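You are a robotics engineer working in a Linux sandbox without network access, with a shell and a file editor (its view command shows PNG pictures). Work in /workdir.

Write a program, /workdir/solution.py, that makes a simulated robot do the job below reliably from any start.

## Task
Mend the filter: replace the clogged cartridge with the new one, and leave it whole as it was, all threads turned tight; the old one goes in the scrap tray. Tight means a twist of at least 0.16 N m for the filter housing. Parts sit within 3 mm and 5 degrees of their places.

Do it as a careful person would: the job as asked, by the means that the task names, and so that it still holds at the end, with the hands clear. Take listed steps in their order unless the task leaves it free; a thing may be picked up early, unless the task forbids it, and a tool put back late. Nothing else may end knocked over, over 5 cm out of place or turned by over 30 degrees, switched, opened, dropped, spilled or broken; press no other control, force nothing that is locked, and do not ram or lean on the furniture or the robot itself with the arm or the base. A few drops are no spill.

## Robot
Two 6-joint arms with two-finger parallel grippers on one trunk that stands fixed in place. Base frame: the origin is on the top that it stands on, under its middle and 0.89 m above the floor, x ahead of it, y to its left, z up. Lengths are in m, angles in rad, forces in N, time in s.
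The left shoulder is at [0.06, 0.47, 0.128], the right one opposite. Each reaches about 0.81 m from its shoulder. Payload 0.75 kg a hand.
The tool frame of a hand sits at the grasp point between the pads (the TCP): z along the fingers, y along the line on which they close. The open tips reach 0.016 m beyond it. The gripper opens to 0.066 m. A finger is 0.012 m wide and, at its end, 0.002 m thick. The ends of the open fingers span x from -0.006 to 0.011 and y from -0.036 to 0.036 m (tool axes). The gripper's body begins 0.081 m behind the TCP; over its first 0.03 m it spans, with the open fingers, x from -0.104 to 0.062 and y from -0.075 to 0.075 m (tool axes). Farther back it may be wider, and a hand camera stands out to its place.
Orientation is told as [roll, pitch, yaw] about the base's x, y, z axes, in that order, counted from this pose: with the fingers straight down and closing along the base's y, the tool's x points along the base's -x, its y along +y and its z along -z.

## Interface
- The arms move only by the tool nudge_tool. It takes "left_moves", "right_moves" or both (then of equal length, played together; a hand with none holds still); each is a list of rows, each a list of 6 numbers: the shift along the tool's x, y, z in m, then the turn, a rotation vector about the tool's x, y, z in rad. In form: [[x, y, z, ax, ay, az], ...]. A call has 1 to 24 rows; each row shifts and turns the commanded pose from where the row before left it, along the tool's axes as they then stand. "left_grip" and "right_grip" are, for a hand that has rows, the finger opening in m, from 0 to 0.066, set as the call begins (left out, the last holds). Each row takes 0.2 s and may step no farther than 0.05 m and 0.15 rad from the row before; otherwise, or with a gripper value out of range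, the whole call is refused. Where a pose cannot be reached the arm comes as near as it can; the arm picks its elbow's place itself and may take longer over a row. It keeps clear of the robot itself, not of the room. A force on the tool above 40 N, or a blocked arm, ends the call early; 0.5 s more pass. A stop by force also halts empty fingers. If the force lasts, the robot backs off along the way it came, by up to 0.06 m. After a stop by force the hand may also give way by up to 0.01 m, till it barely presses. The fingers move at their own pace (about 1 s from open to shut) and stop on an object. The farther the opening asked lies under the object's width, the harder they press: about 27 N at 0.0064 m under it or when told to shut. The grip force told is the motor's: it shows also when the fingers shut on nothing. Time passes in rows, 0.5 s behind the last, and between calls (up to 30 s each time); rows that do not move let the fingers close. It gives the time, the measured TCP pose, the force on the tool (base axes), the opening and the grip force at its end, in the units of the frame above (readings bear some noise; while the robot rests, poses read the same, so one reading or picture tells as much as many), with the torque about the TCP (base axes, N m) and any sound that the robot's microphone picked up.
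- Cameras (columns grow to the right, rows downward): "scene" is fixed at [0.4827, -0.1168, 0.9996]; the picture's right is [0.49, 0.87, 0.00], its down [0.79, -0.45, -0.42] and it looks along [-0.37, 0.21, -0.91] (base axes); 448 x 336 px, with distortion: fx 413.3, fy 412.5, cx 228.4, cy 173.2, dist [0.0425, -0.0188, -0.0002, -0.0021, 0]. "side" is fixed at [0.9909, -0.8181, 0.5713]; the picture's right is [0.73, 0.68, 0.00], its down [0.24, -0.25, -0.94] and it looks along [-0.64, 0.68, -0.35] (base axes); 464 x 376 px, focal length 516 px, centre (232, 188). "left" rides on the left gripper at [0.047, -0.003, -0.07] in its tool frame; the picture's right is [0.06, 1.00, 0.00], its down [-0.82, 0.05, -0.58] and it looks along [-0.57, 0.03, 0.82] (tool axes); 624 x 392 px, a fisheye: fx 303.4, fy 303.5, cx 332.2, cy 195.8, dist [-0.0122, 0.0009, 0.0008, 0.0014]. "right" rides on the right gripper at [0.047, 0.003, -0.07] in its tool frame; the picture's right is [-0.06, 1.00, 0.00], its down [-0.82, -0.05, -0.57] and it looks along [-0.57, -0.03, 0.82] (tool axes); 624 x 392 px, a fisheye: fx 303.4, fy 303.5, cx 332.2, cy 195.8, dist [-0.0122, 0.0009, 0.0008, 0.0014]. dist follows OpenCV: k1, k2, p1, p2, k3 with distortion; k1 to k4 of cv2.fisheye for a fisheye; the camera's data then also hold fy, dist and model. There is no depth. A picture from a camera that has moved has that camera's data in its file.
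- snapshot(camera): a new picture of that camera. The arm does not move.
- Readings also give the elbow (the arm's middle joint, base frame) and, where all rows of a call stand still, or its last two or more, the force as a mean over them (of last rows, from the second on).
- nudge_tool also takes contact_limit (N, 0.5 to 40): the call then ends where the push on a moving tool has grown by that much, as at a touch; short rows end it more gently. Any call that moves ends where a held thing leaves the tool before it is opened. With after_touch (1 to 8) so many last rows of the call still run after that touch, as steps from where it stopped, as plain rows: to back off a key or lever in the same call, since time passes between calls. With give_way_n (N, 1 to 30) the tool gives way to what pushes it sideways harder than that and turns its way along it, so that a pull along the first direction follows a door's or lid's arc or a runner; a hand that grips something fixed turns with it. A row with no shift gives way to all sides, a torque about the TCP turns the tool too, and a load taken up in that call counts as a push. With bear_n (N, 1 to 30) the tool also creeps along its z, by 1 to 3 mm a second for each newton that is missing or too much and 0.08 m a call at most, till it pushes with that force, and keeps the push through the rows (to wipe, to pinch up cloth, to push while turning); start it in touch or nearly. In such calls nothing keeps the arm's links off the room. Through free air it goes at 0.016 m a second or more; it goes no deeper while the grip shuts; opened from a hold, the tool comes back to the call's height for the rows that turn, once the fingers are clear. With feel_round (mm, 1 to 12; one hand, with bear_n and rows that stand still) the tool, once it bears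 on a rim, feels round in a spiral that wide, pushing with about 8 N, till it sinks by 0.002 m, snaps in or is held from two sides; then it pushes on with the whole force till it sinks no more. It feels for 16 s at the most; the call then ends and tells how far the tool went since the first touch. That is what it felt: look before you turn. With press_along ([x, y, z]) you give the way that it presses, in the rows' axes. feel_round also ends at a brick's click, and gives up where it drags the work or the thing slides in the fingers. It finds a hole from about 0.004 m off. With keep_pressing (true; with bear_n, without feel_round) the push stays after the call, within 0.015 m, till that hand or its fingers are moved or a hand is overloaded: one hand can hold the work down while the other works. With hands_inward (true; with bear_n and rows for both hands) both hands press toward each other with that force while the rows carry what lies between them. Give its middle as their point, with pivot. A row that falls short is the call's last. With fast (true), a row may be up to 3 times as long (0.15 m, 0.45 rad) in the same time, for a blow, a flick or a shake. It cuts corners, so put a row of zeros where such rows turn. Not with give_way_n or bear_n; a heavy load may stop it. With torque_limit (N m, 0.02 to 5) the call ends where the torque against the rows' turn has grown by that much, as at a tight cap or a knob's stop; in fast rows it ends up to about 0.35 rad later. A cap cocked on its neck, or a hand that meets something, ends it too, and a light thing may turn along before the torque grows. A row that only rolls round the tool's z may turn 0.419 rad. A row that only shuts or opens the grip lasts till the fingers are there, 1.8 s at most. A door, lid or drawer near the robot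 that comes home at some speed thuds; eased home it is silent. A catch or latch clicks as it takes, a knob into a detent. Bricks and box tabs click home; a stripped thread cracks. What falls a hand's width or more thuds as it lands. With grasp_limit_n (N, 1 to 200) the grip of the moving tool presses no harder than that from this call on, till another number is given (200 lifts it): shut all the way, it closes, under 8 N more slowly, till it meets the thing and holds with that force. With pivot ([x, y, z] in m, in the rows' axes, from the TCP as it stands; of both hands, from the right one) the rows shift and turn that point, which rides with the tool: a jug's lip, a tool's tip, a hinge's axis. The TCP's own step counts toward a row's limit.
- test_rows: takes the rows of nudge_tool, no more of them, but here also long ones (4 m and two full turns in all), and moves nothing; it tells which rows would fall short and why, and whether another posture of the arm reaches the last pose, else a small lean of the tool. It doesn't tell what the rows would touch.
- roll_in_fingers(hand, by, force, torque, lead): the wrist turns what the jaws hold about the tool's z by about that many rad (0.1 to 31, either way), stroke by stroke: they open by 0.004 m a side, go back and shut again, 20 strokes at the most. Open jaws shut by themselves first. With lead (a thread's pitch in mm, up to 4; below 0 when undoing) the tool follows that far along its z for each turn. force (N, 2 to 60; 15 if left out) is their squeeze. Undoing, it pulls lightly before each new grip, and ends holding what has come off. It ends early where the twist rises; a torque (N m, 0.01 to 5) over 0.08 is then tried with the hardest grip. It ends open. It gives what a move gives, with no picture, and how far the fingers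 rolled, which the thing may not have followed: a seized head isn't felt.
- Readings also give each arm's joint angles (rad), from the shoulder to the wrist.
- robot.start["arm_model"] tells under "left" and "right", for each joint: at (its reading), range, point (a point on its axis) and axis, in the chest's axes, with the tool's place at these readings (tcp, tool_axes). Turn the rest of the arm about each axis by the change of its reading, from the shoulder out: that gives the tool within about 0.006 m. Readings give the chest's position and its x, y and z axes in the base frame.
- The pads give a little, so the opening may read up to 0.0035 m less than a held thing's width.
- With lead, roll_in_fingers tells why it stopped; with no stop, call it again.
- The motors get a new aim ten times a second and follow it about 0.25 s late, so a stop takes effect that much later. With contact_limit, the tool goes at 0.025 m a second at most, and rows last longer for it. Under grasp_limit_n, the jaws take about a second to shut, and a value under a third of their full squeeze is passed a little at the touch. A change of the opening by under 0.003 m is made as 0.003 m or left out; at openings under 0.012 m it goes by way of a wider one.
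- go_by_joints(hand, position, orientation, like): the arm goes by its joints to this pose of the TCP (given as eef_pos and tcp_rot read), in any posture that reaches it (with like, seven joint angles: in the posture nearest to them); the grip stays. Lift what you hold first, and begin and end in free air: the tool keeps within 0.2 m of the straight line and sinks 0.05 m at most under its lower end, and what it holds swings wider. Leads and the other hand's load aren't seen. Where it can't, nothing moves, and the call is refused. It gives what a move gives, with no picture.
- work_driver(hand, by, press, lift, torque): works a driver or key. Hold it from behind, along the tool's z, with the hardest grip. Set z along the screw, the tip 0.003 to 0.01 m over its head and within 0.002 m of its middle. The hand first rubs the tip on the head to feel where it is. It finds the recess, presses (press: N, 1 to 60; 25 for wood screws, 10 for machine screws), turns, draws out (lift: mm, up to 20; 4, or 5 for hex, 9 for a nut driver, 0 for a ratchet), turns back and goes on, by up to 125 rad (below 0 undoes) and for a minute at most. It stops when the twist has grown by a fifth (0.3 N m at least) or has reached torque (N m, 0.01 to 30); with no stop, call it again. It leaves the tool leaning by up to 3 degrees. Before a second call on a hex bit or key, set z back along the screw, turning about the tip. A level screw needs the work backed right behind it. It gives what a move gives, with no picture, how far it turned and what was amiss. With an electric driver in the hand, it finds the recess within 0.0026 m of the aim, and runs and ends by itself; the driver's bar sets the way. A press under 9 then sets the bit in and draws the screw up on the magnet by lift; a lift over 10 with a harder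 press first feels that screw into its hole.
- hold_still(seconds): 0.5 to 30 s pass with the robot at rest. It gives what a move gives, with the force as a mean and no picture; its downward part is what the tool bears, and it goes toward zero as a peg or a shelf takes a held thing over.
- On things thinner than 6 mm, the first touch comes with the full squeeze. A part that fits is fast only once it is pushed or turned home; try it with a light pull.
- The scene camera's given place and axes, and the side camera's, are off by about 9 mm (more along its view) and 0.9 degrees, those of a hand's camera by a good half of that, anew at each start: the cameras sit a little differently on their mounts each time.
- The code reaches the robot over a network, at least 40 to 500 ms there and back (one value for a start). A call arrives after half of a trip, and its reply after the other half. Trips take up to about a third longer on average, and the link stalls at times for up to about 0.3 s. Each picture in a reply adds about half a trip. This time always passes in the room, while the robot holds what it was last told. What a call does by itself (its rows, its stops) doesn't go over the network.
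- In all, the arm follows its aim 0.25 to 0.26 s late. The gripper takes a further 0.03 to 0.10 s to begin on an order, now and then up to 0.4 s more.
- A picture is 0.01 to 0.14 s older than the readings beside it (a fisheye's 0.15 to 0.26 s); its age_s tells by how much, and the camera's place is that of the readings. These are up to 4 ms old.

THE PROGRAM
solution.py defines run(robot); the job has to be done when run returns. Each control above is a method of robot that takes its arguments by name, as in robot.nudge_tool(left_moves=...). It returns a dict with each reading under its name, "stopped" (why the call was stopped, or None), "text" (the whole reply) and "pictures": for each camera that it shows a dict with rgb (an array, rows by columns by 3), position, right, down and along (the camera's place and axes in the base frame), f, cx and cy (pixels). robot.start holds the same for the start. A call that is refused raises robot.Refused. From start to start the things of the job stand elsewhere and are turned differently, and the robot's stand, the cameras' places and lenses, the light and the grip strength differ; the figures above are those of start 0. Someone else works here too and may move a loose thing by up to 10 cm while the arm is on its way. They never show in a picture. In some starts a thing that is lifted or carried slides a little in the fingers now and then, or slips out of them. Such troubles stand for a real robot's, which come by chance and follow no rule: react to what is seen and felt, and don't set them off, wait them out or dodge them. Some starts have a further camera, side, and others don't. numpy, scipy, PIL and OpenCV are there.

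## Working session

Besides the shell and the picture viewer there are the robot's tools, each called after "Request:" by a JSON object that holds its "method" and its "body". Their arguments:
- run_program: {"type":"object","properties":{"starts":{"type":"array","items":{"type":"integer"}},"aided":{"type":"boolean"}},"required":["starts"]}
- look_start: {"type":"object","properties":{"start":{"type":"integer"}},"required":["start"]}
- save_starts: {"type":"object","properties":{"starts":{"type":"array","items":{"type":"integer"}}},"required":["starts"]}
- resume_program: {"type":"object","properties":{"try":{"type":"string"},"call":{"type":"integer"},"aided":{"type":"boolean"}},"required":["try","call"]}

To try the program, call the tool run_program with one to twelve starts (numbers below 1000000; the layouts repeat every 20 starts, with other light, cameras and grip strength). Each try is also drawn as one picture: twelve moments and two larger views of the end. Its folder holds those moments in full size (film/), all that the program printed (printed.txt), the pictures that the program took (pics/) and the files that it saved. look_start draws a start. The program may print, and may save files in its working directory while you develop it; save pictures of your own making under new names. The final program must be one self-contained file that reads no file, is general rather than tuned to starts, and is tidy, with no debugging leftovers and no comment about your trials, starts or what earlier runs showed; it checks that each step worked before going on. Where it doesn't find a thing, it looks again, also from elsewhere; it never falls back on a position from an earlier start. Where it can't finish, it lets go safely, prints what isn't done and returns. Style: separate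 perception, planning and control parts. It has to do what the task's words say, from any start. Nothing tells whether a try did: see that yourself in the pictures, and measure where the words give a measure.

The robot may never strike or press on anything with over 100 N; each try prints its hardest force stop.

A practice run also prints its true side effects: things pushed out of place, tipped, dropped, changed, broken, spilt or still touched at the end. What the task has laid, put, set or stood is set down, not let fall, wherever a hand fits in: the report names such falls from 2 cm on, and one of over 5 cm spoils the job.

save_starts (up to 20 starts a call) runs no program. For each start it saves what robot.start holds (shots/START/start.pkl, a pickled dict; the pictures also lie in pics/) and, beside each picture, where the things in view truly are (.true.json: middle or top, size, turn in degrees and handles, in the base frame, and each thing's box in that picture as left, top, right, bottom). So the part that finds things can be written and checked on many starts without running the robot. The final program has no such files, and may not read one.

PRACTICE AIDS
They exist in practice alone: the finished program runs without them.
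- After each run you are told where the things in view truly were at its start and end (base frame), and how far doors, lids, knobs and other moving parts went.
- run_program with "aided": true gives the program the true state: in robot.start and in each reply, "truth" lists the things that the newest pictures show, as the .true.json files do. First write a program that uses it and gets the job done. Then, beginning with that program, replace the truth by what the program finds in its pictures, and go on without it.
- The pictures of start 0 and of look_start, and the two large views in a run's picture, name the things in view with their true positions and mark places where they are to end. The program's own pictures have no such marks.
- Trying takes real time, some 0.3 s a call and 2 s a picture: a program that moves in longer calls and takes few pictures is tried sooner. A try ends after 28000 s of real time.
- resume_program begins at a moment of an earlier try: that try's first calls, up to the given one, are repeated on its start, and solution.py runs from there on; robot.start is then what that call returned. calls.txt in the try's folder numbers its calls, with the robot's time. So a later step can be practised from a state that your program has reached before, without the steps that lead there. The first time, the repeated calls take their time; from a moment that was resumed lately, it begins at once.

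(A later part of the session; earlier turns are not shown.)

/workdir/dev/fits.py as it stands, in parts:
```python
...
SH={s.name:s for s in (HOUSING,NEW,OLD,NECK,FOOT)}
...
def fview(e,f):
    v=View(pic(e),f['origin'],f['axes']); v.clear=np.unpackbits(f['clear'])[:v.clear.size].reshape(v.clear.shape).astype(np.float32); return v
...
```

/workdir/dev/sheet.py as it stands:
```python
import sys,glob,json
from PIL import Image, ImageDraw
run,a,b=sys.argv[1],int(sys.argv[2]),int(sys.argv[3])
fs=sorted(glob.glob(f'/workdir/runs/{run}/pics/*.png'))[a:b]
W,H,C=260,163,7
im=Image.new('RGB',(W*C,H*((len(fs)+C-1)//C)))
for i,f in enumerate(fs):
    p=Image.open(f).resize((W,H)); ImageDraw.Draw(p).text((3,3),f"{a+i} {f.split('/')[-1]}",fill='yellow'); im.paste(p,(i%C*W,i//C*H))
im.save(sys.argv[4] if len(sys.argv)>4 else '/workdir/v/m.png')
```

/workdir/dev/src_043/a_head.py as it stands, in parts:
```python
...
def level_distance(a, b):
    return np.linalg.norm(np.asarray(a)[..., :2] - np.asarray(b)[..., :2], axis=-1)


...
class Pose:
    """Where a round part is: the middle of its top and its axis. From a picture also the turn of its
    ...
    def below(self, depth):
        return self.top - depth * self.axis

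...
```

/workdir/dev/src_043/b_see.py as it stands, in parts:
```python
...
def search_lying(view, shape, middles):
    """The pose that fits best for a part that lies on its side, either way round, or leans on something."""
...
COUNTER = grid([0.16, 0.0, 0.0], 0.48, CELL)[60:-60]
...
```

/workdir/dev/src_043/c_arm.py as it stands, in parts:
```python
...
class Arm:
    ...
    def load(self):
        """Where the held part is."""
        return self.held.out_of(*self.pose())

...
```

```bash
cd /workdir; awk '/===== refit/,0' runs/045_start432/trace.txt | cut -c1-230 | head -110; python dev/sheet.py 045_start432 42 84 v/m.png
```

```text
===== refit_housing call 173
#174 t315 r rest/travel/go n5   p [299.9, -421.7, 328.4] gap 65.8 Fz -6.2 Tz -0.08  
#175 t320 l spot/travel/go n21   p [294.1, 87.6, 250.2] gap 65.8 Fz -5.6 Tz -0.08  
   pic43 fit housing r0.04 sup 0.74 top [309.8, 67.7, 132.9] d [-0.2, -0.1, -3.1] ax [ 1.5 -1.3] T [0.318, 0.07, 0.068] tilt 0 yaw 32.0 err [-8.2, -2.3, -3.1]
      offs [0, -4, 3, 30, -4, 79] doubt 0.7 2.8
#177 t323 l reach_for/straddle/go n8   p [305.2, 77.3, 169.0] gap 65.8 Fz 2.6 Tz -0.06  
   pic44 fit housing r0.025 sup 0.79 top [314.0, 63.4, 137.1] d [-0.6, 0.4, 1.1] ax [-0.4 -0.2] T [0.318, 0.07, 0.068] tilt 0 yaw 32.0 err [-4.0, -6.6, 1.1]
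      offs [0, -3, 3, 33, -5, 84] doubt 0.5 1.6
#179 t325 l straddle/centre/go n7   p [313.2, 62.9, 137.9] gap 65.8 Fz 3.9 Tz -0.13  
   pic45 fit housing r0.015 sup 0.71 top [313.0, 63.3, 136.8] d [-0.7, 0.7, 0.8] ax [-0.   0.1] T [0.318, 0.07, 0.068] tilt 0 yaw 32.0 err [-5.0, -6.7, 0.8]
      offs [0, -2, 3, 33, -4, 83] doubt 0.4 1.1
#181 t328 l take_housing/take/grip n1 0  p [312.6, 63.0, 136.2] gap 39.1 Fz 6.2 Tz -0.10  
#182 t330.3 SLIP the housing has slipped out of the fingers [313.6, 62.9, 205.3]  stopped in row 8 (left hand): the held thing left the tool; the commanded pose is now the measured one []
!!!!! TROUBLE the housing has slipped out of the fingers
#183 t332 l let_go/release/grip n1 0.066  p [313.2, 62.8, 205.2] gap 66.0 Fz -1.0 Tz -0.02  
#184 t334 l let_go/release/go n8   p [314.7, 62.3, 246.5] gap 66.0 Fz -5.9 Tz -0.03  
#185 t335 l attempt/free_hands/grip n1 0.066  p [314.7, 62.2, 246.6] gap 66.0 Fz -5.4 Tz -0.05  
#186 t337 l attempt/free_hands/go n5   p [314.8, 62.4, 250.1] gap 66.0 Fz -4.8 Tz -0.09  
#187 t338 r attempt/free_hands/grip n1 0.066  p [300.9, -421.1, 329.8] gap 65.8 Fz 0.7 Tz -0.04  
#188 t339 r attempt/free_hands/go n4   p [300.9, -421.1, 329.8] gap 65.8 Fz 0.2 Tz 0.02  
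===== refit_housing call 188
#189 t341 r rest/travel/go n5   p [299.9, -421.4, 330.0] gap 65.8 Fz -5.8 Tz -0.13  
#190 t343 l spot/travel/go n8   p [295.5, 90.2, 251.3] gap 66.0 Fz -0.8 Tz -0.01  
   pic46 fit housing r0.04 sup 0.15 top [335.4, 106.8, 151.5] d [21.8, 43.9, 15.5] ax [-0. -0.] T [0.382, 0.131, 0.031] tilt 90 yaw -46.0 err [-46.6, -24.2, 52.5]
   pic46 fit housing r0.14 sup 0.23 top [186.5, 54.2, 127.0] d [-127.2, -8.7, -9.0] ax [2.5 1.1] T [0.382, 0.131, 0.031] tilt 90 yaw -46.0 err [-195.5, -76.8, 28.0]
#192 t348 l spot/travel/go n8   p [253.9, 157.5, 249.5] gap 66.0 Fz 4.5 Tz 0.04  
   pic47 fit housing r0.04 sup 0.16 top [339.5, 111.2, 154.4] d [25.8, 48.3, 18.4] ax [0.6 1.1] T [0.382, 0.131, 0.031] tilt 90 yaw -46.0 err [-42.5, -19.8, 55.4]
   pic47 fit housing r0.14 sup 0.22 top [173.7, 72.5, 128.8] d [-139.9, 9.6, -7.2] ax [0.2 0.1] T [0.382, 0.131, 0.031] tilt 90 yaw -46.0 err [-208.3, -58.5, 29.8]
#194 t353 l spot/travel/go n9   p [356.7, 148.9, 249.5] gap 66.0 Fz -6.3 Tz -0.10  
   pic48 fit housing r0.04 sup 0.15 top [360.1, 89.8, 131.1] d [46.5, 26.9, -4.9] ax [-0.4  0.2] T [0.382, 0.131, 0.031] tilt 90 yaw -46.0 err [-21.9, -41.2, 32.1]
   pic48 fit housing r0.14 sup 0.22 top [229.4, 111.4, 138.4] d [-84.2, 48.5, 2.4] ax [0.  0.4] T [0.382, 0.131, 0.031] tilt 90 yaw -46.0 err [-152.6, -19.6, 39.4]
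#196 t358 l spot/travel/go n11   p [221.3, 63.0, 250.6] gap 66.0 Fz -3.2 Tz 0.09  
   pic49 fit housing r0.04 sup 0.18 top [306.0, 88.1, 137.6] d [-7.6, 25.2, 1.6] ax [-0.9 -0.2] T [0.382, 0.131, 0.031] tilt 90 yaw -46.0 err [-76.0, -42.9, 38.6]
   pic49 fit housing r0.14 sup 0.16 top [305.1, 107.1, 127.3] d [-8.6, 44.2, -8.7] ax [-3.6  3.9] T [0.382, 0.131, 0.031] tilt 90 yaw -46.0 err [-76.9, -23.9, 28.3]
#198 t363 l spot/travel/go n10   p [334.5, 28.6, 250.2] gap 66.0 Fz -8.9 Tz -0.15  
   pic50 fit housing r0.04 sup 0.23 top [353.0, 87.6, 141.8] d [39.4, 24.7, 5.8] ax [ 0.4 -0.1] T [0.382, 0.131, 0.031] tilt 90 yaw -46.0 err [-29.0, -43.4, 42.8]
   pic50 fit housing r0.14 sup 0.20 top [431.0, 41.1, 116.1] d [117.3, -21.8, -19.9] ax [0. 0.] T [0.382, 0.131, 0.031] tilt 90 yaw -46.0 err [49.0, -89.9, 17.1]
!!!!! TROUBLE the housing can't be found
#200 t366 l attempt/free_hands/grip n1 0.066  p [334.8, 28.5, 250.6] gap 66.0 Fz -5.3 Tz -0.13  
#201 t368 l attempt/free_hands/go n4   p [335.4, 27.9, 246.9] gap 66.0 Fz 6.6 Tz -0.08  
#202 t369 r attempt/free_hands/grip n1 0.066  p [300.7, -420.4, 331.7] gap 65.8 Fz -1.5 Tz -0.10  
#203 t370 r attempt/free_hands/go n4   p [300.7, -420.4, 331.8] gap 65.8 Fz -1.0 Tz -0.05  
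#204 t375 l rest/travel/go n22   p [295.7, 422.9, 328.4] gap 66.0 Fz -2.8 Tz -0.06  
#205 t377 r rest/travel/go n5   p [300.5, -420.0, 327.2] gap 65.8 Fz 4.5 Tz -0.01  
   pic51 lying housing sup 0.33 flipped 0.23 top [15.1, 27.2, 49.1] axis [ 0.15 -0.99  0.01] ([0.382, 0.131, 0.031], 90, 'err', [-376.8, -36.5, 17.5])
#207 t394 l find_lying/feel_down/go n8   p [296.9, 423.0, 249.6] gap 66.0 Fz 3.6 Tz -0.12  
#210 t407 l find_lying/feel_down/go n54   p [35.3, 99.7, 246.2] gap 66.0 Fz -5.1 Tz -0.11  
#211 t408 l find_lying/feel_down/go n5   p [37.7, 98.6, 231.4] gap 66.0 Fz 3.8 Tz -0.14  
#212 t410 l find_lying/feel_down/go n5  {'contact_limit': 16} p [39.0, 98.9, 224.2] gap 66.0 Fz 3.2 Tz -0.01  
   pic52 lying housing sup 0.29 flipped 0.08 top [19.9, 30.8, 128.5] axis [-0.36 -0.62  0.7 ] ([0.382, 0.131, 0.031], 90, 'err', [-337.9, -58.4, 49.7])
#214 t425 l rest/travel/go n6   p [39.5, 99.4, 247.7] gap 66.0 Fz -5.9 Tz -0.07  
#217 t438 l rest/travel/go n54   p [300.4, 421.1, 329.6] gap 66.0 Fz -7.0 Tz 0.09  
   pic53 lying housing sup 0.50 flipped 0.12 top [66.4, 281.1, 121.1] axis [0.14 0.74 0.66] ([0.382, 0.131, 0.031], 90, 'err', [-324.9, 99.8, 45.3])
#219 t452 l find_lying/feel_down/go n8   p [299.9, 421.2, 252.5] gap 66.0 Fz 4.1 Tz -0.12  
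#220 t456 l find_lying/feel_down/go n19   p [24.4, 236.5, 249.5] gap 66.0 Fz -3.6 Tz 0.11  
#221 t458 l find_lying/feel_down/go n5   p [23.5, 237.9, 232.3] gap 66.0 Fz 3.4 Tz -0.11  
#222 t460 l find_lying/feel_down/go n6  {'contact_limit': 16} p [24.0, 235.6, 224.9] gap 66.0 Fz 2.6 Tz -0.13  
   pic54 lying housing sup 0.34 flipped 0.07 top [27.6, 179.3, 28.6] axis [-0.05 -0.99 -0.09] ([0.382, 0.131, 0.031], 90, 'err', [-351.4, 116.0, 3.8])
#224 t475 l rest/travel/go n6   p [24.4, 234.9, 249.9] gap 66.0 Fz -4.8 Tz -0.09  
#225 t479 l rest/travel/go n19   p [301.4, 422.1, 328.0] gap 66.0 Fz -7.6 Tz -0.10  
#227 t489 l overviews/travel/go n44   p [239.3, 258.2, 332.9] gap 66.0 Fz -6.3 Tz -0.08  
#230 t500 l rest/travel/go n44   p [301.0, 420.8, 327.7] gap 66.0 Fz -5.7 Tz 0.11  
   pic55 lying housing sup 0.34 flipped 0.14 top [27.9, 191.0, 25.4] axis [-0.83 -0.56 -0.03] ([0.382, 0.131, 0.031], 90, 'err', [-298.0, 98.3, -3.7])
#231 t516 l find_lying/feel_down/go n8   p [300.8, 421.3, 250.4] gap 66.0 Fz 4.7 Tz 0.03  
#232 t521 l find_lying/feel_down/go n21   p [65.9, 258.7, 250.1] gap 66.0 Fz -5.5 Tz 0.10  
#233 t522 l find_lying/feel_down/go n5   p [63.8, 256.8, 230.2] gap 66.0 Fz 3.6 Tz -0.12  
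#234 t524 l find_lying/feel_down/go n5  {'contact_limit': 16} p [65.9, 257.3, 226.3] gap 66.0 Fz 3.3 Tz -0.12  
   pic56 lying housing sup 0.36 flipped 0.09 top [30.1, 191.7, 46.6] axis [-0.13 -0.98 -0.12] ([0.382, 0.131, 0.031], 90, 'err', [-343.0, 127.6, 23.7])
#236 t539 l rest/travel/go n5   p [66.3, 257.9, 249.6] gap 66.0 Fz -4.6 Tz -0.00  
#237 t544 l rest/travel/go n21   p [301.3, 423.2, 328.5] gap 66.0 Fz -7.5 Tz 0.02  
#239 t554 r overviews/travel/go n44   p [235.1, -258.2, 331.8] gap 65.8 Fz -3.4 Tz 0.06  
#242 t565 r rest/travel/go n45   p [300.7, -423.3, 328.4] gap 65.8 Fz -3.5 Tz -0.10  
   pic57 lying housing sup 0.40 flipped 0.12 top [9.4, 185.7, 22.6] axis [-0.99 -0.08 -0.14] ([0.382, 0.131, 0.031], 90, 'err', [-305.5, 59.9, 1.1])
#243 t580 l find_lying/feel_down/go n8   p [303.0, 422.9, 250.3] gap 66.0 Fz 4.6 Tz -0.02  
#245 t588 l find_lying/feel_down/go n29   p [72.5, 224.9, 251.6] gap 66.0 Fz -4.6 Tz -0.09  
#246 t589 l find_lying/feel_down/go n5   p [73.0, 224.5, 230.1] gap 66.0 Fz 3.1 Tz -0.11  
#247 t591 l find_lying/feel_down/go n5  {'contact_limit': 16} p [74.3, 225.0, 225.9] gap 66.0 Fz 3.3 Tz -0.09  
   pic58 lying housing sup 0.28 flipped 0.09 top [144.8, 185.9, 12.5] axis [ 0.98 -0.16 -0.08] ([0.382, 0.131, 0.031], 90, 'err', [-304.1, 66.0, -13.2])
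#249 t606 l rest/travel/go n6   p [74.8, 226.2, 251.4] gap 66.0 Fz -5.3 Tz -0.00  
#251 t614 l rest/travel/go n29   p [300.5, 422.7, 328.1] gap 66.0 Fz -7.0 Tz 0.08  
===== refit_housing call 251
#252 t615 r rest/travel/go n5   p [298.1, -421.2, 333.0] gap 65.8 Fz -3.4 Tz -0.14  
#253 t620 l spot/travel/go n21   p [291.9, 89.1, 252.1] gap 66.0 Fz -5.6 Tz -0.07  
   pic59 fit housing r0.04 sup 0.17 top [323.2, 101.0, 162.8] d [9.6, 38.1, 26.8] ax [-7.5  6.4] T [0.382, 0.131, 0.031] tilt 90 yaw -46.0 err [-58.8, -30.0, 63.8]
   pic59 fit housing r0.14 sup 0.27 top [183.7, 53.0, 123.4] d [-130.0, -9.8, -12.6] ax [0.7 2.3] T [0.382, 0.131, 0.031] tilt 90 yaw -46.0 err [-198.3, -78.0, 24.4]
#255 t626 l spot/travel/go n8   p [255.4, 155.9, 247.9] gap 66.0 Fz 3.2 Tz -0.12  
   pic60 fit housing r0.04 sup 0.20 top [357.1, 90.6, 119.5] d [43.4, 27.7, -16.5] ax [ 6.2 -5. ] T [0.382, 0.131, 0.031] tilt 90 yaw -46.0 err [-24.9, -40.4, 20.5]
   pic60 fit housing r0.14 sup 0.22 top [192.9, 111.0, 136.4] d [-120.8, 48.1, 0.4] ax [-0.9  0.2] T [0.382, 0.131, 0.031] tilt 90 yaw -46.0 err [-189.1, -20.0, 37.4]
#257 t632 l spot/travel/go n9   p [354.4, 148.1, 251.6] gap 66.0 Fz -6.0 Tz -0.09  
   pic61 fit housing r0.04 sup 0.16 top [359.0, 89.3, 131.5] d [45.4, 26.5, -4.5] ax [-1.8  8.1] T [0.382, 0.131, 0.031] tilt 90 yaw -46.0 err [-23.0, -41.7, 32.5]
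   pic61 fit housing r0.14 sup 0.24 top [194.1, 64.3, 110.3] d [-119.5, 1.4, -25.7] ax [7.2 4.4] T [0.382, 0.131, 0.031] tilt 90 yaw -46.0 err [-187.9, -66.7, 11.3]
#259 t638 l spot/travel/go n11   p [218.4, 62.6, 250.1] gap 66.0 Fz -6.0 Tz 0.18  
   pic62 fit housing r0.04 sup 0.17 top [313.0, 86.1, 123.7] d [-0.7, 23.3, -12.3] ax [0.3 0.5] T [0.382, 0.131, 0.031] tilt 90 yaw -46.0 err [-69.0, -44.9, 24.7]
   pic62 fit housing r0.14 sup 0.17 top [305.7, 88.2, 136.6] d [-8.0, 25.3, 0.6] ax [ 1.2 -0.5] T [0.382, 0.131, 0.031] tilt 90 yaw -46.0 err [-76.3, -42.8, 37.6]
#261 t645 l spot/travel/go n10   p [336.1, 30.6, 250.1] gap 66.0 Fz 0.0 Tz -0.12  
   pic63 fit housing r0.04 sup 0.18 top [350.1, 88.3, 158.9] d [36.5, 25.5, 22.9] ax [-1.6 -2.4] T [0.382, 0.131, 0.031] tilt 90 yaw -46.0 err [-31.9, -42.7, 59.9]
   pic63 fit housing r0.14 sup 0.20 top [389.8, 34.9, 176.8] d [76.1, -28.0, 40.8] ax [-1.   1.9] T [0.382, 0.131, 0.031] tilt 90 yaw -46.0 err [7.8, -96.1, 77.8]
!!!!! TROUBLE the housing can't be found
#263 t650 l attempt/free_hands/grip n1 0.066  p [336.5, 30.7, 249.9] gap 66.0 Fz 1.3 Tz -0.12  
#264 t651 l attempt/free_hands/go n5   p [337.3, 30.0, 253.9] gap 66.0 Fz -6.7 Tz -0.02  
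#265 t652 r attempt/free_hands/grip n1 0.066  p [297.1, -420.5, 336.3] gap 65.8 Fz -0.6 Tz -0.05  
#266 t654 r attempt/free_hands/go n4   p [297.1, -420.4, 336.4] gap 65.8 Fz -0.7 Tz -0.06  
#267 t659 l rest/travel/go n22   p [299.2, 421.7, 327.8] gap 66.0 Fz -1.1 Tz -0.03  
#268 t660 r rest/travel/go n5   p [301.3, -419.5, 329.1] gap 65.8 Fz 1.1 Tz 0.04  
   pic64 lying housing sup 0.25 flipped 0.09 top [317.9, 87.1, 112.9] axis [0.63 0.44 0.64] ([0.382, 0.131, 0.031], 90, 'err', [-107.2, -73.9, 38.6])
#270 t678 l rest/travel/go n5   p [300.3, 419.4, 327.7] gap 66.0 Fz -3.2 Tz 0.13  
   pic65 lying housing sup 0.37 flipped 0.23 top [339.7, 84.1, 39.3] axis [ 0.82 -0.58  0.  ] ([0.382, 0.131, 0.031], 90, 'err', [-97.8, -7.6, 8.2])
#272 t692 l find_lying/feel_down/go n8   p [301.5, 418.3, 248.7] gap 66.0 Fz 4.1 Tz 0.10  
#274 t701 l find_lying/feel_down/go n41   p [300.9, 148.7, 252.8] gap 66.0 Fz -2.4 Tz -0.01  
#275 t703 l find_lying/feel_down/go n5   p [303.5, 149.4, 227.0] gap 66.0 Fz 1.4 Tz -0.12  
```

View /workdir/v/m.png

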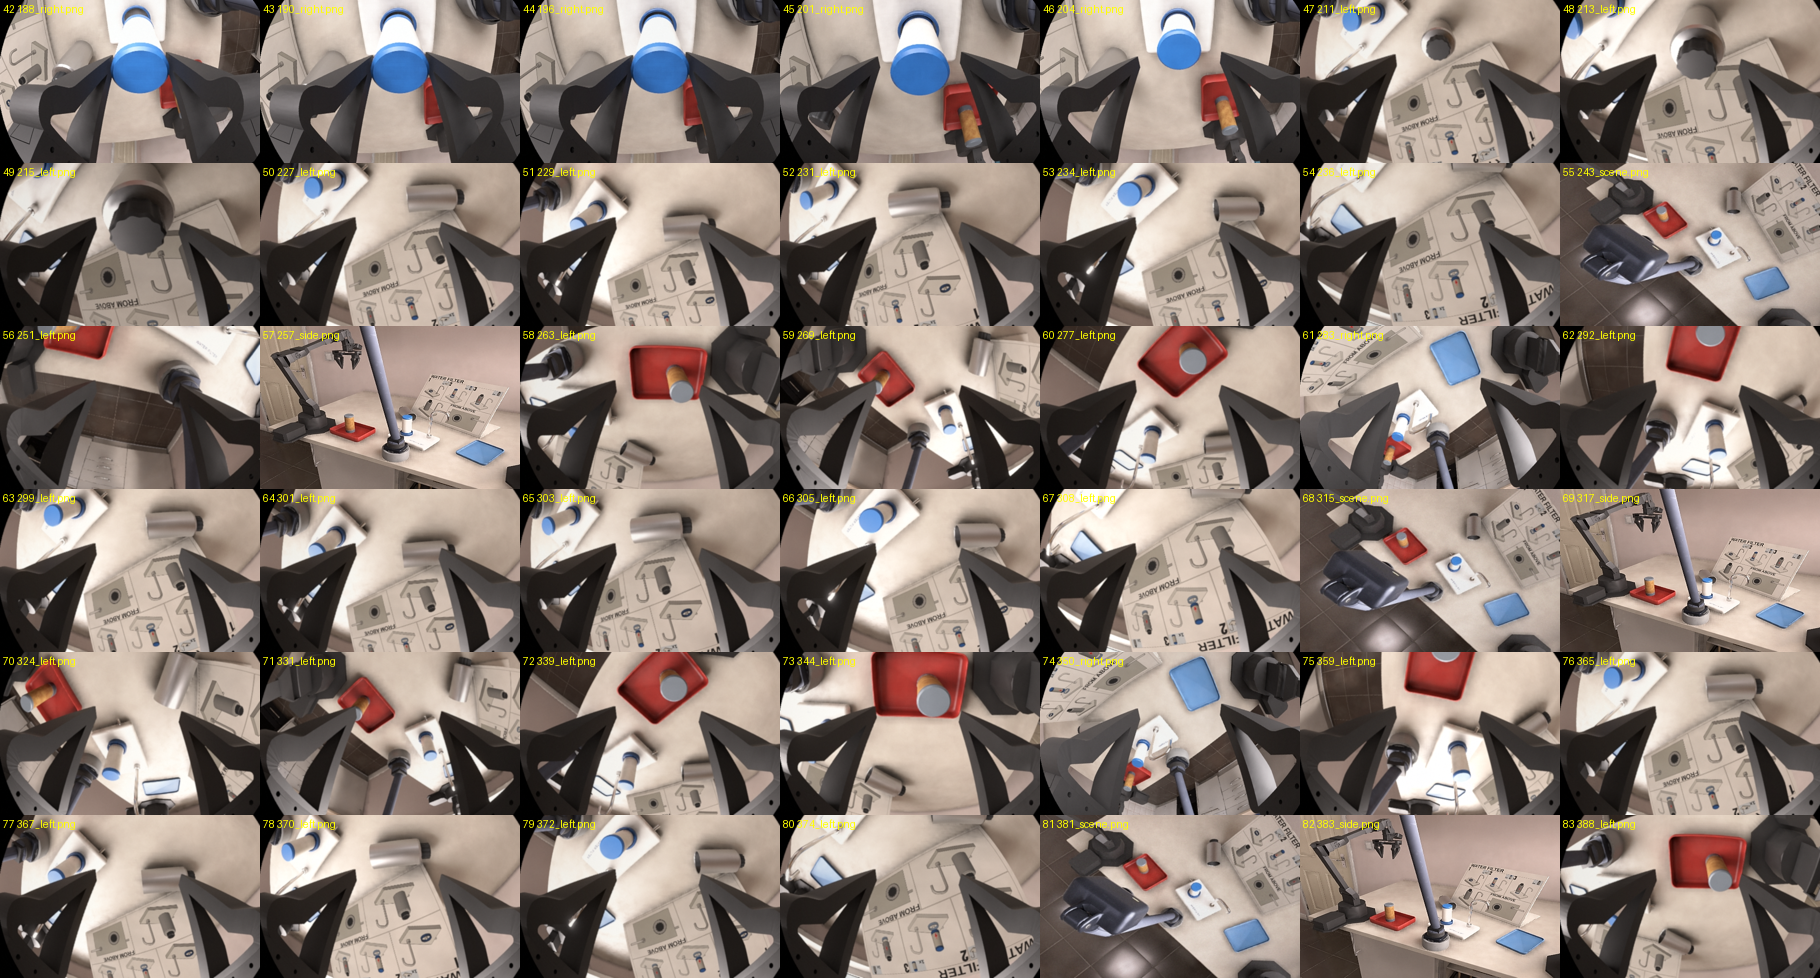

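View /workdir/runs/045_start432/film.png

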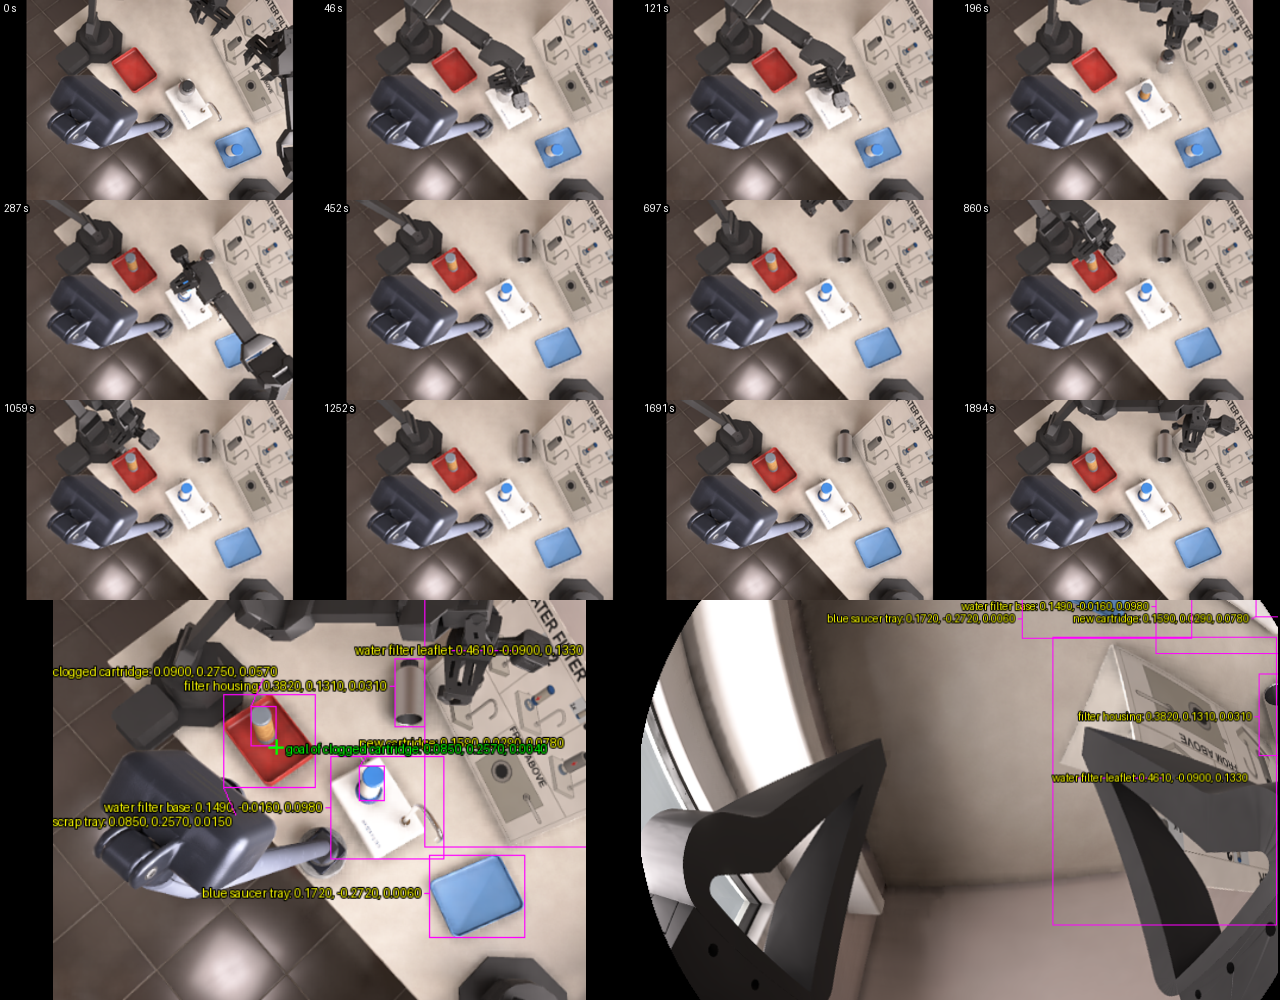

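```bash
cd /workdir; grep -H "SLIP" runs/*/trace.txt | cut -c1-170 | sed 's/runs\///; s/trace.txt//'; cat dev/t_lying_reg.py; sed -n 335,395p dev/solution_043.py; ls src; cat dev/exp_topple2.py
```

```text
019_start1/:#137 t239.1 SLIP the new cartridge has slipped out of the fingers [41.8, -252.6, 177.8]  stopped in row 5 (right hand): the held thing left the 
019_start9/:#150 t279.8 SLIP the new cartridge has slipped out of the fingers [108.9, 284.6, 228.7]  stopped in row 7 (left hand): the held thing left the t
019_start9/:#202 t375.0 SLIP the housing has slipped out of the fingers [243.4, -124.5, 214.6]  stopped in row 8 (right hand): the held thing left the tool;
020_start17/:#184 t320.0 SLIP the housing has slipped out of the fingers [332.3, 198.5, 203.2]  stopped in row 10 (left hand): the held thing left the tool;
022_start25/:#146 t289.1 SLIP the new cartridge has slipped out of the fingers [27.7, -251.8, 208.6]  stopped in row 6 (right hand): the held thing left the
025_start9/:#73 t219.0 SLIP the new cartridge has slipped out of the fingers [139.5, 212.8, 148.4]  stopped in row 11 (left hand): the held thing left the t
027_start13/:#95 t162.3 SLIP the housing has slipped out of the fingers [167.7, 1.7, 194.9]  stopped in row 7 (left hand): the held thing left the tool; the
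027_start3/:#139 t290.9 SLIP the housing has slipped out of the fingers [237.7, 198.5, 72.7]  stopped in row 21 (left hand): the held thing left the tool; t
028_start40/:#148 t291.0 SLIP the new cartridge has slipped out of the fingers [115.5, 283.0, 215.9]  stopped in row 7 (left hand): the held thing left the 
028_start42/:#113 t212.4 SLIP the clogged cartridge has slipped out of the fingers [217.4, 22.4, 244.5]  stopped in row 6 (left hand): the held thing left t
028_start47/:#153 t300.4 SLIP the new cartridge has slipped out of the fingers [169.0, 272.1, 218.2]  stopped in row 7 (left hand): the held thing left the 
029_start19/:#59 t161.2 SLIP the new cartridge has slipped out of the fingers [176.1, -128.0, 73.6]  stopped in row 6 (right hand): the held thing left the 
038_start61/:#100 t185.2 SLIP the housing has slipped out of the fingers [137.5, 32.0, 233.6]  stopped in row 5 (left hand): the held thing left the tool; t
038_start64/:#115 t196.0 SLIP the housing has slipped out of the fingers [139.5, 17.7, 204.0]  stopped in row 6 (left hand): the held thing left the tool; t
038_start65/:#166 t266.6 SLIP the new cartridge has slipped out of the fingers [29.1, -247.5, 215.4]  stopped in row 7 (right hand): the held thing left the
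038_start66/:#125 t232.8 SLIP the clogged cartridge has slipped out of the fingers [183.0, 33.7, 222.2]  stopped in row 5 (left hand): the held thing left t
045_start420/:#123 t239.5 SLIP the housing has slipped out of the fingers [213.9, -36.7, 199.4]  stopped in row 6 (right hand): the held thing left the tool
045_start420/:#255 t490.9 SLIP the housing has slipped out of the fingers [265.5, -215.3, 200.0]  stopped in row 8 (right hand): the held thing left the too
045_start422/:#96 t153.5 SLIP the housing has slipped out of the fingers [216.7, 20.0, 190.6]  stopped in row 6 (left hand): the held thing left the tool; t
045_start422/:#171 t274.7 SLIP the new cartridge has slipped out of the fingers [149.2, -271.4, 200.1]  stopped in row 6 (right hand): the held thing left t
045_start423/:#102 t187.4 SLIP the housing has slipped out of the fingers [265.0, 0.8, 244.9]  stopped in row 7 (left hand): the held thing left the tool; t
045_start432/:#182 t330.3 SLIP the housing has slipped out of the fingers [313.6, 62.9, 205.3]  stopped in row 8 (left hand): the held thing left the tool; 
045_start452/:#156 t321.8 SLIP the new cartridge has slipped out of the fingers [149.9, 34.7, 173.3]  stopped in row 6 (right hand): the held thing left the
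045_start452/:#173 t353.0 SLIP the new cartridge has slipped out of the fingers [140.4, 28.2, 321.5]  stopped in row 12 (right hand): the held thing left th
import sys; sys.path.insert(0,'/workdir/dev')
from fits import *
from multiprocessing import Pool
NAMES={"housing":"filter housing"}
def one(a):
    run,i,e,f=a; sh=SH[f['shape'][6:]]; v=fview(e,f); old=Pose(*f['pose']); t=e['truth'].get(NAMES.get(sh.name,sh.name))
    if not t: return None
    new=search_lying(v,sh,grid(old.below(sh.length/2),0.04,0.004))
    er=lambda p: np.linalg.norm(p.below(sh.length/2)-t['centre'])*1000
    return '%s %d %s %s tilt %d old %.2f e%.0f new %.2f e%.0f az %.2f dot %.2f'%(run[-12:],i,e['cam'],sh.name[:4],t['tilt'],old.support,er(old),new.support,er(new),new.axis[2],new.axis@old.axis)
jobs=[]
for run in sorted(glob.glob('/workdir/runs/02[79]_start*')+glob.glob('/workdir/runs/038_start106')+glob.glob('/workdir/runs/041_*')):
    try: ps=pickle.load(open(run+'/pics.pkl','rb'))
    except Exception: continue
    jobs+=[(run,i,e,f) for i,e in enumerate(ps) for f in e['fits'] if f['shape'].startswith('lying') and e['cam'] in('left','right')]
print(len(jobs))
with Pool(2) as p:
    for r in p.imap(one,jobs[-60:]): r and print(r,flush=True)

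def search(view, shape, guess, reach, lean_doubt, height_doubt=0.02):
    """The pose of the shape that fits the picture best, with its top within about reach of the guess."""
    leans = unit(grid(guess.axis, 1.5 * lean_doubt, 0.025).reshape(-1, 3))
    poses = [fit_contours(view, shape, guess, lean_doubt, height_doubt)]
    for place in likely_tops(view, shape, guess, reach, 4):
        depths = 1 + np.linspace(-1, 1, 13) * min(0.15, height_doubt / np.linalg.norm(place - view.origin))
        near = view.origin + (grid(place, 0.004, 0.001) - view.origin) * depths[:, None, None, None]
        for top in best_places(contrast(view, shape.head, Pose(near, guess.axis), 0.001), near, 2, 0.01):
            poses.append(fit_contours(view, shape, Pose(top, guess.axis), lean_doubt, height_doubt))
            if shape.body and poses[-1].support < 0.75:
                axis = max(leans, key=lambda lean: contrast(view, shape.contours, Pose(top, lean), 0.0015))
                poses.append(fit_contours(view, shape, Pose(top, axis), lean_doubt, height_doubt))
        if best_fit(poses).support > 0.65:
            break
    poses = [fit_contours(view, shape, best_fit(poses), lean_doubt, height_doubt)]
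    if poses[0].support < 0.55:
        tops = poses[0].top + np.outer([-0.004, -0.002, 0.002, 0.004], unit(poses[0].top - view.origin))
        poses += [fit_contours(view, shape, Pose(top, guess.axis), lean_doubt, height_doubt) for top in tops]
    return best_fit(poses)


def search_in_fingers(view, shape, pos, rot):
    """The pose that fits best for a part that has slid or tipped between the fingers of a tool at (pos, rot)."""
    tops = grid([0.0, 0.0, 0.0], 0.014, 0.001).reshape(-1, 3)[:, [0, 2, 1]] @ rot.T + pos
    guesses = []
    for tilt in np.arange(-0.7, 0.71, 0.05):
        axis = rot @ [np.sin(tilt), 0, -np.cos(tilt)]
        scores = contrast(view, shape.contours, Pose(tops, axis), 0.001)
        guesses.append(Pose(tops[np.argmax(scores)], axis, support=scores.max()))
    guesses.sort(key=lambda guess: -guess.support)
    return best_fit(fit_contours(view, shape, guess, 0.04, 0.004) for guess in guesses[:6])


def fit_fallen(view, shape, middles, slant, count):
    """The pose that fits best for a part whose axis rises at about a slant, with its middle over one of some places."""
    middles, guesses = middles * [1, 1, 0] + (shape.radius + 0.003 + shape.length / 2 * np.sin(slant)) * UP, []
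    for yaw in np.arange(0, 2 * np.pi, 0.2):
        axis = np.cos(slant) * heading(yaw) + np.sin(slant) * UP
        tops = middles.reshape(-1, 3) + shape.length / 2 * axis
        scores = contrast(view, shape.head, Pose(tops, axis), 0.004)
        guesses.append(Pose(tops[np.argmax(scores)], axis, support=scores.max()))
    guesses.sort(key=lambda guess: -guess.support)
    return best_fit(search(view, shape, guess, 0.004, 0.08, 0.01) for guess in guesses[:count])


def search_lying(view, shape, middles):
    """The pose that fits best for a part that lies on its side, either way round, or leans on something."""
    shape = LYING[shape]
    flat = fit_fallen(view, shape, middles, 0.0, 6)
    both_ways = flat, Pose(flat.below(shape.length - 0.007), -flat.axis)
    return best_fit([flat, fit_fallen(view, shape, middles, 0.7, 3)]
                    + [fit_contours(view, shape, guess, 0.15) for guess in both_ways])


# ---- the hand's own fingers

FINGER_OUTLINE = np.array([[0.012, 0.007, 0.0012], [0.0092, 0, 0.016], [-0.0012, 0, 0.016], [-0.0042, 0, -0.0036]])


def finger_outlines(gap):
a_head.py
b_see.py
c_arm.py
d_handle.py
e_job.py

# ---- practice only: tip the housing and the old cartridge over during the job
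_rng = np.random.default_rng(5)
def _tip(arm, where, length):
    yaw = _rng.uniform(-np.pi, np.pi); note("===== tipping over", arm.shape.name)
    arm.go(at_height(where, 0.25), tool_axes(0, 0.1))
    arm.go(at_height(where, length + 0.06), tool_axes(0, 0.1))
    arm.go(at_height(where, length + 0.005), turn(0.6 * heading(yaw)) @ tool_axes(0, 0.1), free=False)
    arm.send([STILL], OPEN); arm.gap = 0.02
    raise Slipped("tipped over for practice")
_set_down0, _todo = set_down, [HOUSING, OLD]
def set_down(arm, part, place):
    global _rng
    if part.shape in _todo:
        _todo.remove(part.shape); _rng = np.random.default_rng(int(abs(place[0] * 1e6)))
        _tip(arm, place + ([0.1, 0, 0] if part.shape is OLD and _rng.random() < 0.3 else 0), part.shape.length)
    return _set_down0(arm, part, place)
_fit_new0 = Job.fit_new
def _end(s): raise SystemError("enough")
Job.fit_new = _end
```

```bash
cd /workdir; cat dev/fits.py; cat > dev/t_wide.py <<'E'
import sys, time; sys.path.insert(0,'/workdir/dev')
from fits import *
from multiprocessing import Pool
NAMES={"housing":"filter housing"}
def collect():
    jobs=[]
    for run in sorted(glob.glob('/workdir/runs/0*_start*')):
        try: ps=pickle.load(open(run+'/pics.pkl','rb'))
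        except Exception: continue
        seen=set()
        for i,e in enumerate(ps):
            for f in e['fits']:
                if not f['shape'].startswith('lying'): continue
                if e['cam'] in('left','right') and e['tool'][0][2]<0.3: continue
                sh=SH[f['shape'][6:]]; t=e['truth'].get(NAMES.get(sh.name,sh.name))
                if not t or t['tilt']<30: continue
                key=(e['cam'],tuple(np.round(t['centre'],2)))
                if key in seen: continue
                seen.add(key); jobs.append((run,i,e,f,t))
    return jobs
def one(a):
    run,i,e,f,t=a; sh=SH[f['shape'][6:]]; v=fview(e,f); old=Pose(*f['pose']); c=np.array(t['centre'])
    P=COUNTER[::2,::2]; s=np.array([0.06,0.47*np.sign(c[1]),0])
    wide=(level_distance(P,s)<0.62)&(P[...,0]>-0.02)&(level_distance(P,np.zeros(3))>0.09)
    er=lambda p: level_distance(p.below(sh.length/2),c)*1000
    t0=time.time(); w=search_lying(v,sh,P[wide]); dt=time.time()-t0
    n=search_lying(v,sh,P[wide&(level_distance(P,c+[0.05,0.06,0])<0.16)])
    return '%s %d %s %s at %s tilt %d old %.2f e%.0f | wide %.2f e%.0f | near %.2f e%.0f  %.0fs'%(run[-12:],i,e['cam'],sh.name[:4],c[:2].round(2),t['tilt'],old.support,er(old),w.support,er(w),n.support,er(n),dt)
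if __name__=='__main__':
    jobs=collect(); print(len(jobs))
    with Pool(2) as p:
        for r in p.imap(one,jobs): print(r,flush=True)
E
OMP_NUM_THREADS=1 timeout 560 python dev/t_wide.py
```

```text
"""fits.py RUN i j k ... : draw the fits made in these pictures (negative from the end); -z crops round the fit"""
import sys; sys.path.insert(0,'/workdir/dev')
from lib import *
SH={s.name:s for s in (HOUSING,NEW,OLD,NECK,FOOT)}
SH.update({'lying '+s.name:s for s in LYING.values()})
def P(r): return pickle.load(open(sorted(glob.glob('/workdir/runs/%s'%r))[-1]+'/pics.pkl','rb'))
def pic(e): return dict(e['pic'],rgb=cv2.imdecode(e['png'],1))
def fview(e,f):
    v=View(pic(e),f['origin'],f['axes']); v.clear=np.unpackbits(f['clear'])[:v.clear.size].reshape(v.clear.shape).astype(np.float32); return v
def render(e,label,zoom=0,mask=True):
    k=zoom or 1; im=big(pic(e),k); c=None
    for f in e['fits']:
        v=fview(e,f); sh=SH[f['shape']]; pose=Pose(*f['pose'])
        if mask:
            cs,_=cv2.findContours(np.uint8(cv2.resize(v.clear,None,fx=k,fy=k)>.5),cv2.RETR_LIST,cv2.CHAIN_APPROX_SIMPLE); cv2.drawContours(im,cs,-1,(120,0,120),1)
        for ct in sh.contours:
            p=v.project(trace(ct,pose,v.origin,48)[0]); dots(im,p[::2 if zoom else 3],k,(0,255,0) if pose.support>.5 else (255,0,0),1)
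        c=v.project(pose.top); label+=' %s %.2f'%(sh.name[:4],pose.support)
    if zoom and c is not None:
        h=int(400/zoom/2); x=int(np.clip(c[0]-h,0,624-2*h)*k); y=int(np.clip(c[1]-h,0,392-2*h)*k); im=im[y:y+int(2*h*k),x:x+int(2*h*k)].copy()
    cv2.putText(im,label,(3,14),0,.5,(255,255,0),1); return im
if __name__=='__main__':
    ims=[]; zoom=0
    for a in sys.argv[1:]:
        if a.startswith('z'): zoom=float(a[1:])
        elif 'start' in a: run=a; ps=P(a)
        else: ims.append(render(ps[int(a)],'%s #%d'%(run.replace('_start','/'),int(a)%len(ps)),zoom))
    mosaic(ims,4 if zoom else 3,'/workdir/v/m.png')
92
s/024_start0 12 scene new  at [0.19 0.12] tilt 90 old 0.64 e7 | wide 0.64 e6 | near 0.64 e6  17s
/024_start10 9 scene new  at [0.11 0.24] tilt 90 old 0.58 e24 | wide 0.58 e26 | near 0.58 e26  17s
s/024_start2 7 scene new  at [ 0.21 -0.3 ] tilt 85 old 0.60 e22 | wide 0.62 e21 | near 0.62 e21  16s
/024_start25 7 scene new  at [ 0.12 -0.2 ] tilt 96 old 0.38 e30 | wide 0.38 e29 | near 0.38 e29  17s
/024_start25 8 side new  at [ 0.12 -0.2 ] tilt 96 old 0.35 e387 | wide 0.42 e17 | near 0.42 e17  13s
/024_start25 9 left new  at [ 0.12 -0.2 ] tilt 96 old 0.31 e412 | wide 0.19 e89 | near 0.19 e89  15s
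/024_start25 10 right new  at [ 0.12 -0.2 ] tilt 96 old 0.64 e12 | wide 0.66 e12 | near 0.66 e12  13s
s/024_start3 7 scene new  at [ 0.11 -0.31] tilt 90 old 0.48 e13 | wide 0.47 e12 | near 0.47 e12  17s
s/024_start4 8 scene new  at [ 0.06 -0.31] tilt 90 old 0.40 e14 | wide 0.41 e8 | near 0.41 e8  17s
s/024_start4 9 side new  at [ 0.06 -0.31] tilt 90 old 0.56 e29 | wide 0.54 e13 | near 0.54 e13  14s
s/024_start5 8 scene new  at [ 0.05 -0.25] tilt 90 old 0.58 e16 | wide 0.58 e16 | near 0.58 e16  17s
s/024_start6 8 scene new  at [ 0.05 -0.28] tilt 85 old 0.55 e19 | wide 0.54 e19 | near 0.54 e19  17s
s/024_start8 7 scene new  at [ 0.15 -0.31] tilt 90 old 0.53 e13 | wide 0.51 e14 | near 0.51 e14  17s
s/024_start9 12 scene new  at [0.19 0.16] tilt 90 old 0.41 e6 | wide 0.48 e11 | near 0.48 e11  17s
s/024_start9 13 side new  at [0.19 0.16] tilt 90 old 0.59 e8 | wide 0.63 e5 | near 0.63 e5  13s
s/025_start0 12 scene new  at [0.22 0.19] tilt 90 old 0.61 e6 | wide 0.57 e8 | near 0.57 e8  17s
s/025_start2 7 scene new  at [ 0.23 -0.28] tilt 86 old 0.64 e21 | wide 0.68 e18 | near 0.68 e18  17s
s/025_start3 7 scene new  at [ 0.1  -0.31] tilt 90 old 0.48 e12 | wide 0.47 e14 | near 0.47 e14  17s
s/025_start6 8 scene new  at [ 0.07 -0.29] tilt 85 old 0.56 e26 | wide 0.56 e26 | near 0.56 e26  17s
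s/025_start6 11 scene new  at [ 0.08 -0.3 ] tilt 90 old 0.52 e21 | wide 0.51 e22 | near 0.51 e22  18s
s/025_start9 12 scene new  at [0.18 0.21] tilt 83 old 0.49 e11 | wide 0.46 e10 | near 0.46 e10  18s
s/025_start9 20 scene new  at [0.16 0.19] tilt 90 old 0.48 e10 | wide 0.46 e13 | near 0.46 e13  18s
s/025_start9 23 scene new  at [0.07 0.3 ] tilt 90 old 0.43 e6 | wide 0.44 e6 | near 0.44 e6  17s
s/025_start9 24 side new  at [0.07 0.3 ] tilt 90 old 0.59 e24 | wide 0.62 e13 | near 0.62 e13  14s
/026_start10 31 scene hous at [ 0.21 -0.16] tilt 90 old 0.75 e21 | wide 0.76 e22 | near 0.76 e22  11s
/026_start10 52 scene clog at [ 0.02 -0.25] tilt 90 old 0.78 e22 | wide 0.72 e21 | near 0.72 e21  11s
/026_start10 69 scene clog at [ 0.17 -0.22] tilt 90 old 0.84 e21 | wide 0.66 e22 | near 0.66 e22  11s
s/026_start2 36 scene hous at [0.02 0.2 ] tilt 90 old 0.33 e20 | wide 0.65 e13 | near 0.65 e13  13s
s/026_start2 39 side hous at [0.02 0.2 ] tilt 90 old 0.87 e19 | wide 0.88 e20 | near 0.88 e20  8s
s/026_start2 42 left hous at [0.02 0.2 ] tilt 90 old 0.43 e31 | wide 0.40 e41 | near 0.40 e41  13s
s/026_start2 45 right hous at [0.02 0.2 ] tilt 90 old 0.55 e10 | wide 0.61 e12 | near 0.61 e12  13s
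s/026_start3 24 scene hous at [0.24 0.18] tilt 90 old 0.74 e15 | wide 0.74 e15 | near 0.74 e15  11s
s/026_start3 27 side hous at [0.3  0.22] tilt 90 old 0.55 e9 | wide 0.56 e7 | near 0.56 e7  12s
s/026_start3 46 scene clog at [0.11 0.26] tilt 90 old 0.66 e14 | wide 0.61 e16 | near 0.61 e16  13s
s/026_start3 69 scene clog at [0.02 0.2 ] tilt 90 old 0.28 e29 | wide 0.31 e27 | near 0.31 e27  13s
s/026_start4 25 scene hous at [0.22 0.2 ] tilt 90 old 0.58 e9 | wide 0.59 e9 | near 0.59 e9  13s
s/026_start4 44 scene clog at [0.08 0.23] tilt 90 old 0.63 e11 | wide 0.60 e10 | near 0.60 e10  13s
s/026_start4 47 scene clog at [0.05 0.24] tilt 90 old 0.65 e10 | wide 0.54 e11 | near 0.54 e11  14s
s/026_start4 50 scene clog at [0.06 0.25] tilt 90 old 0.66 e10 | wide 0.56 e10 | near 0.56 e10  14s
```

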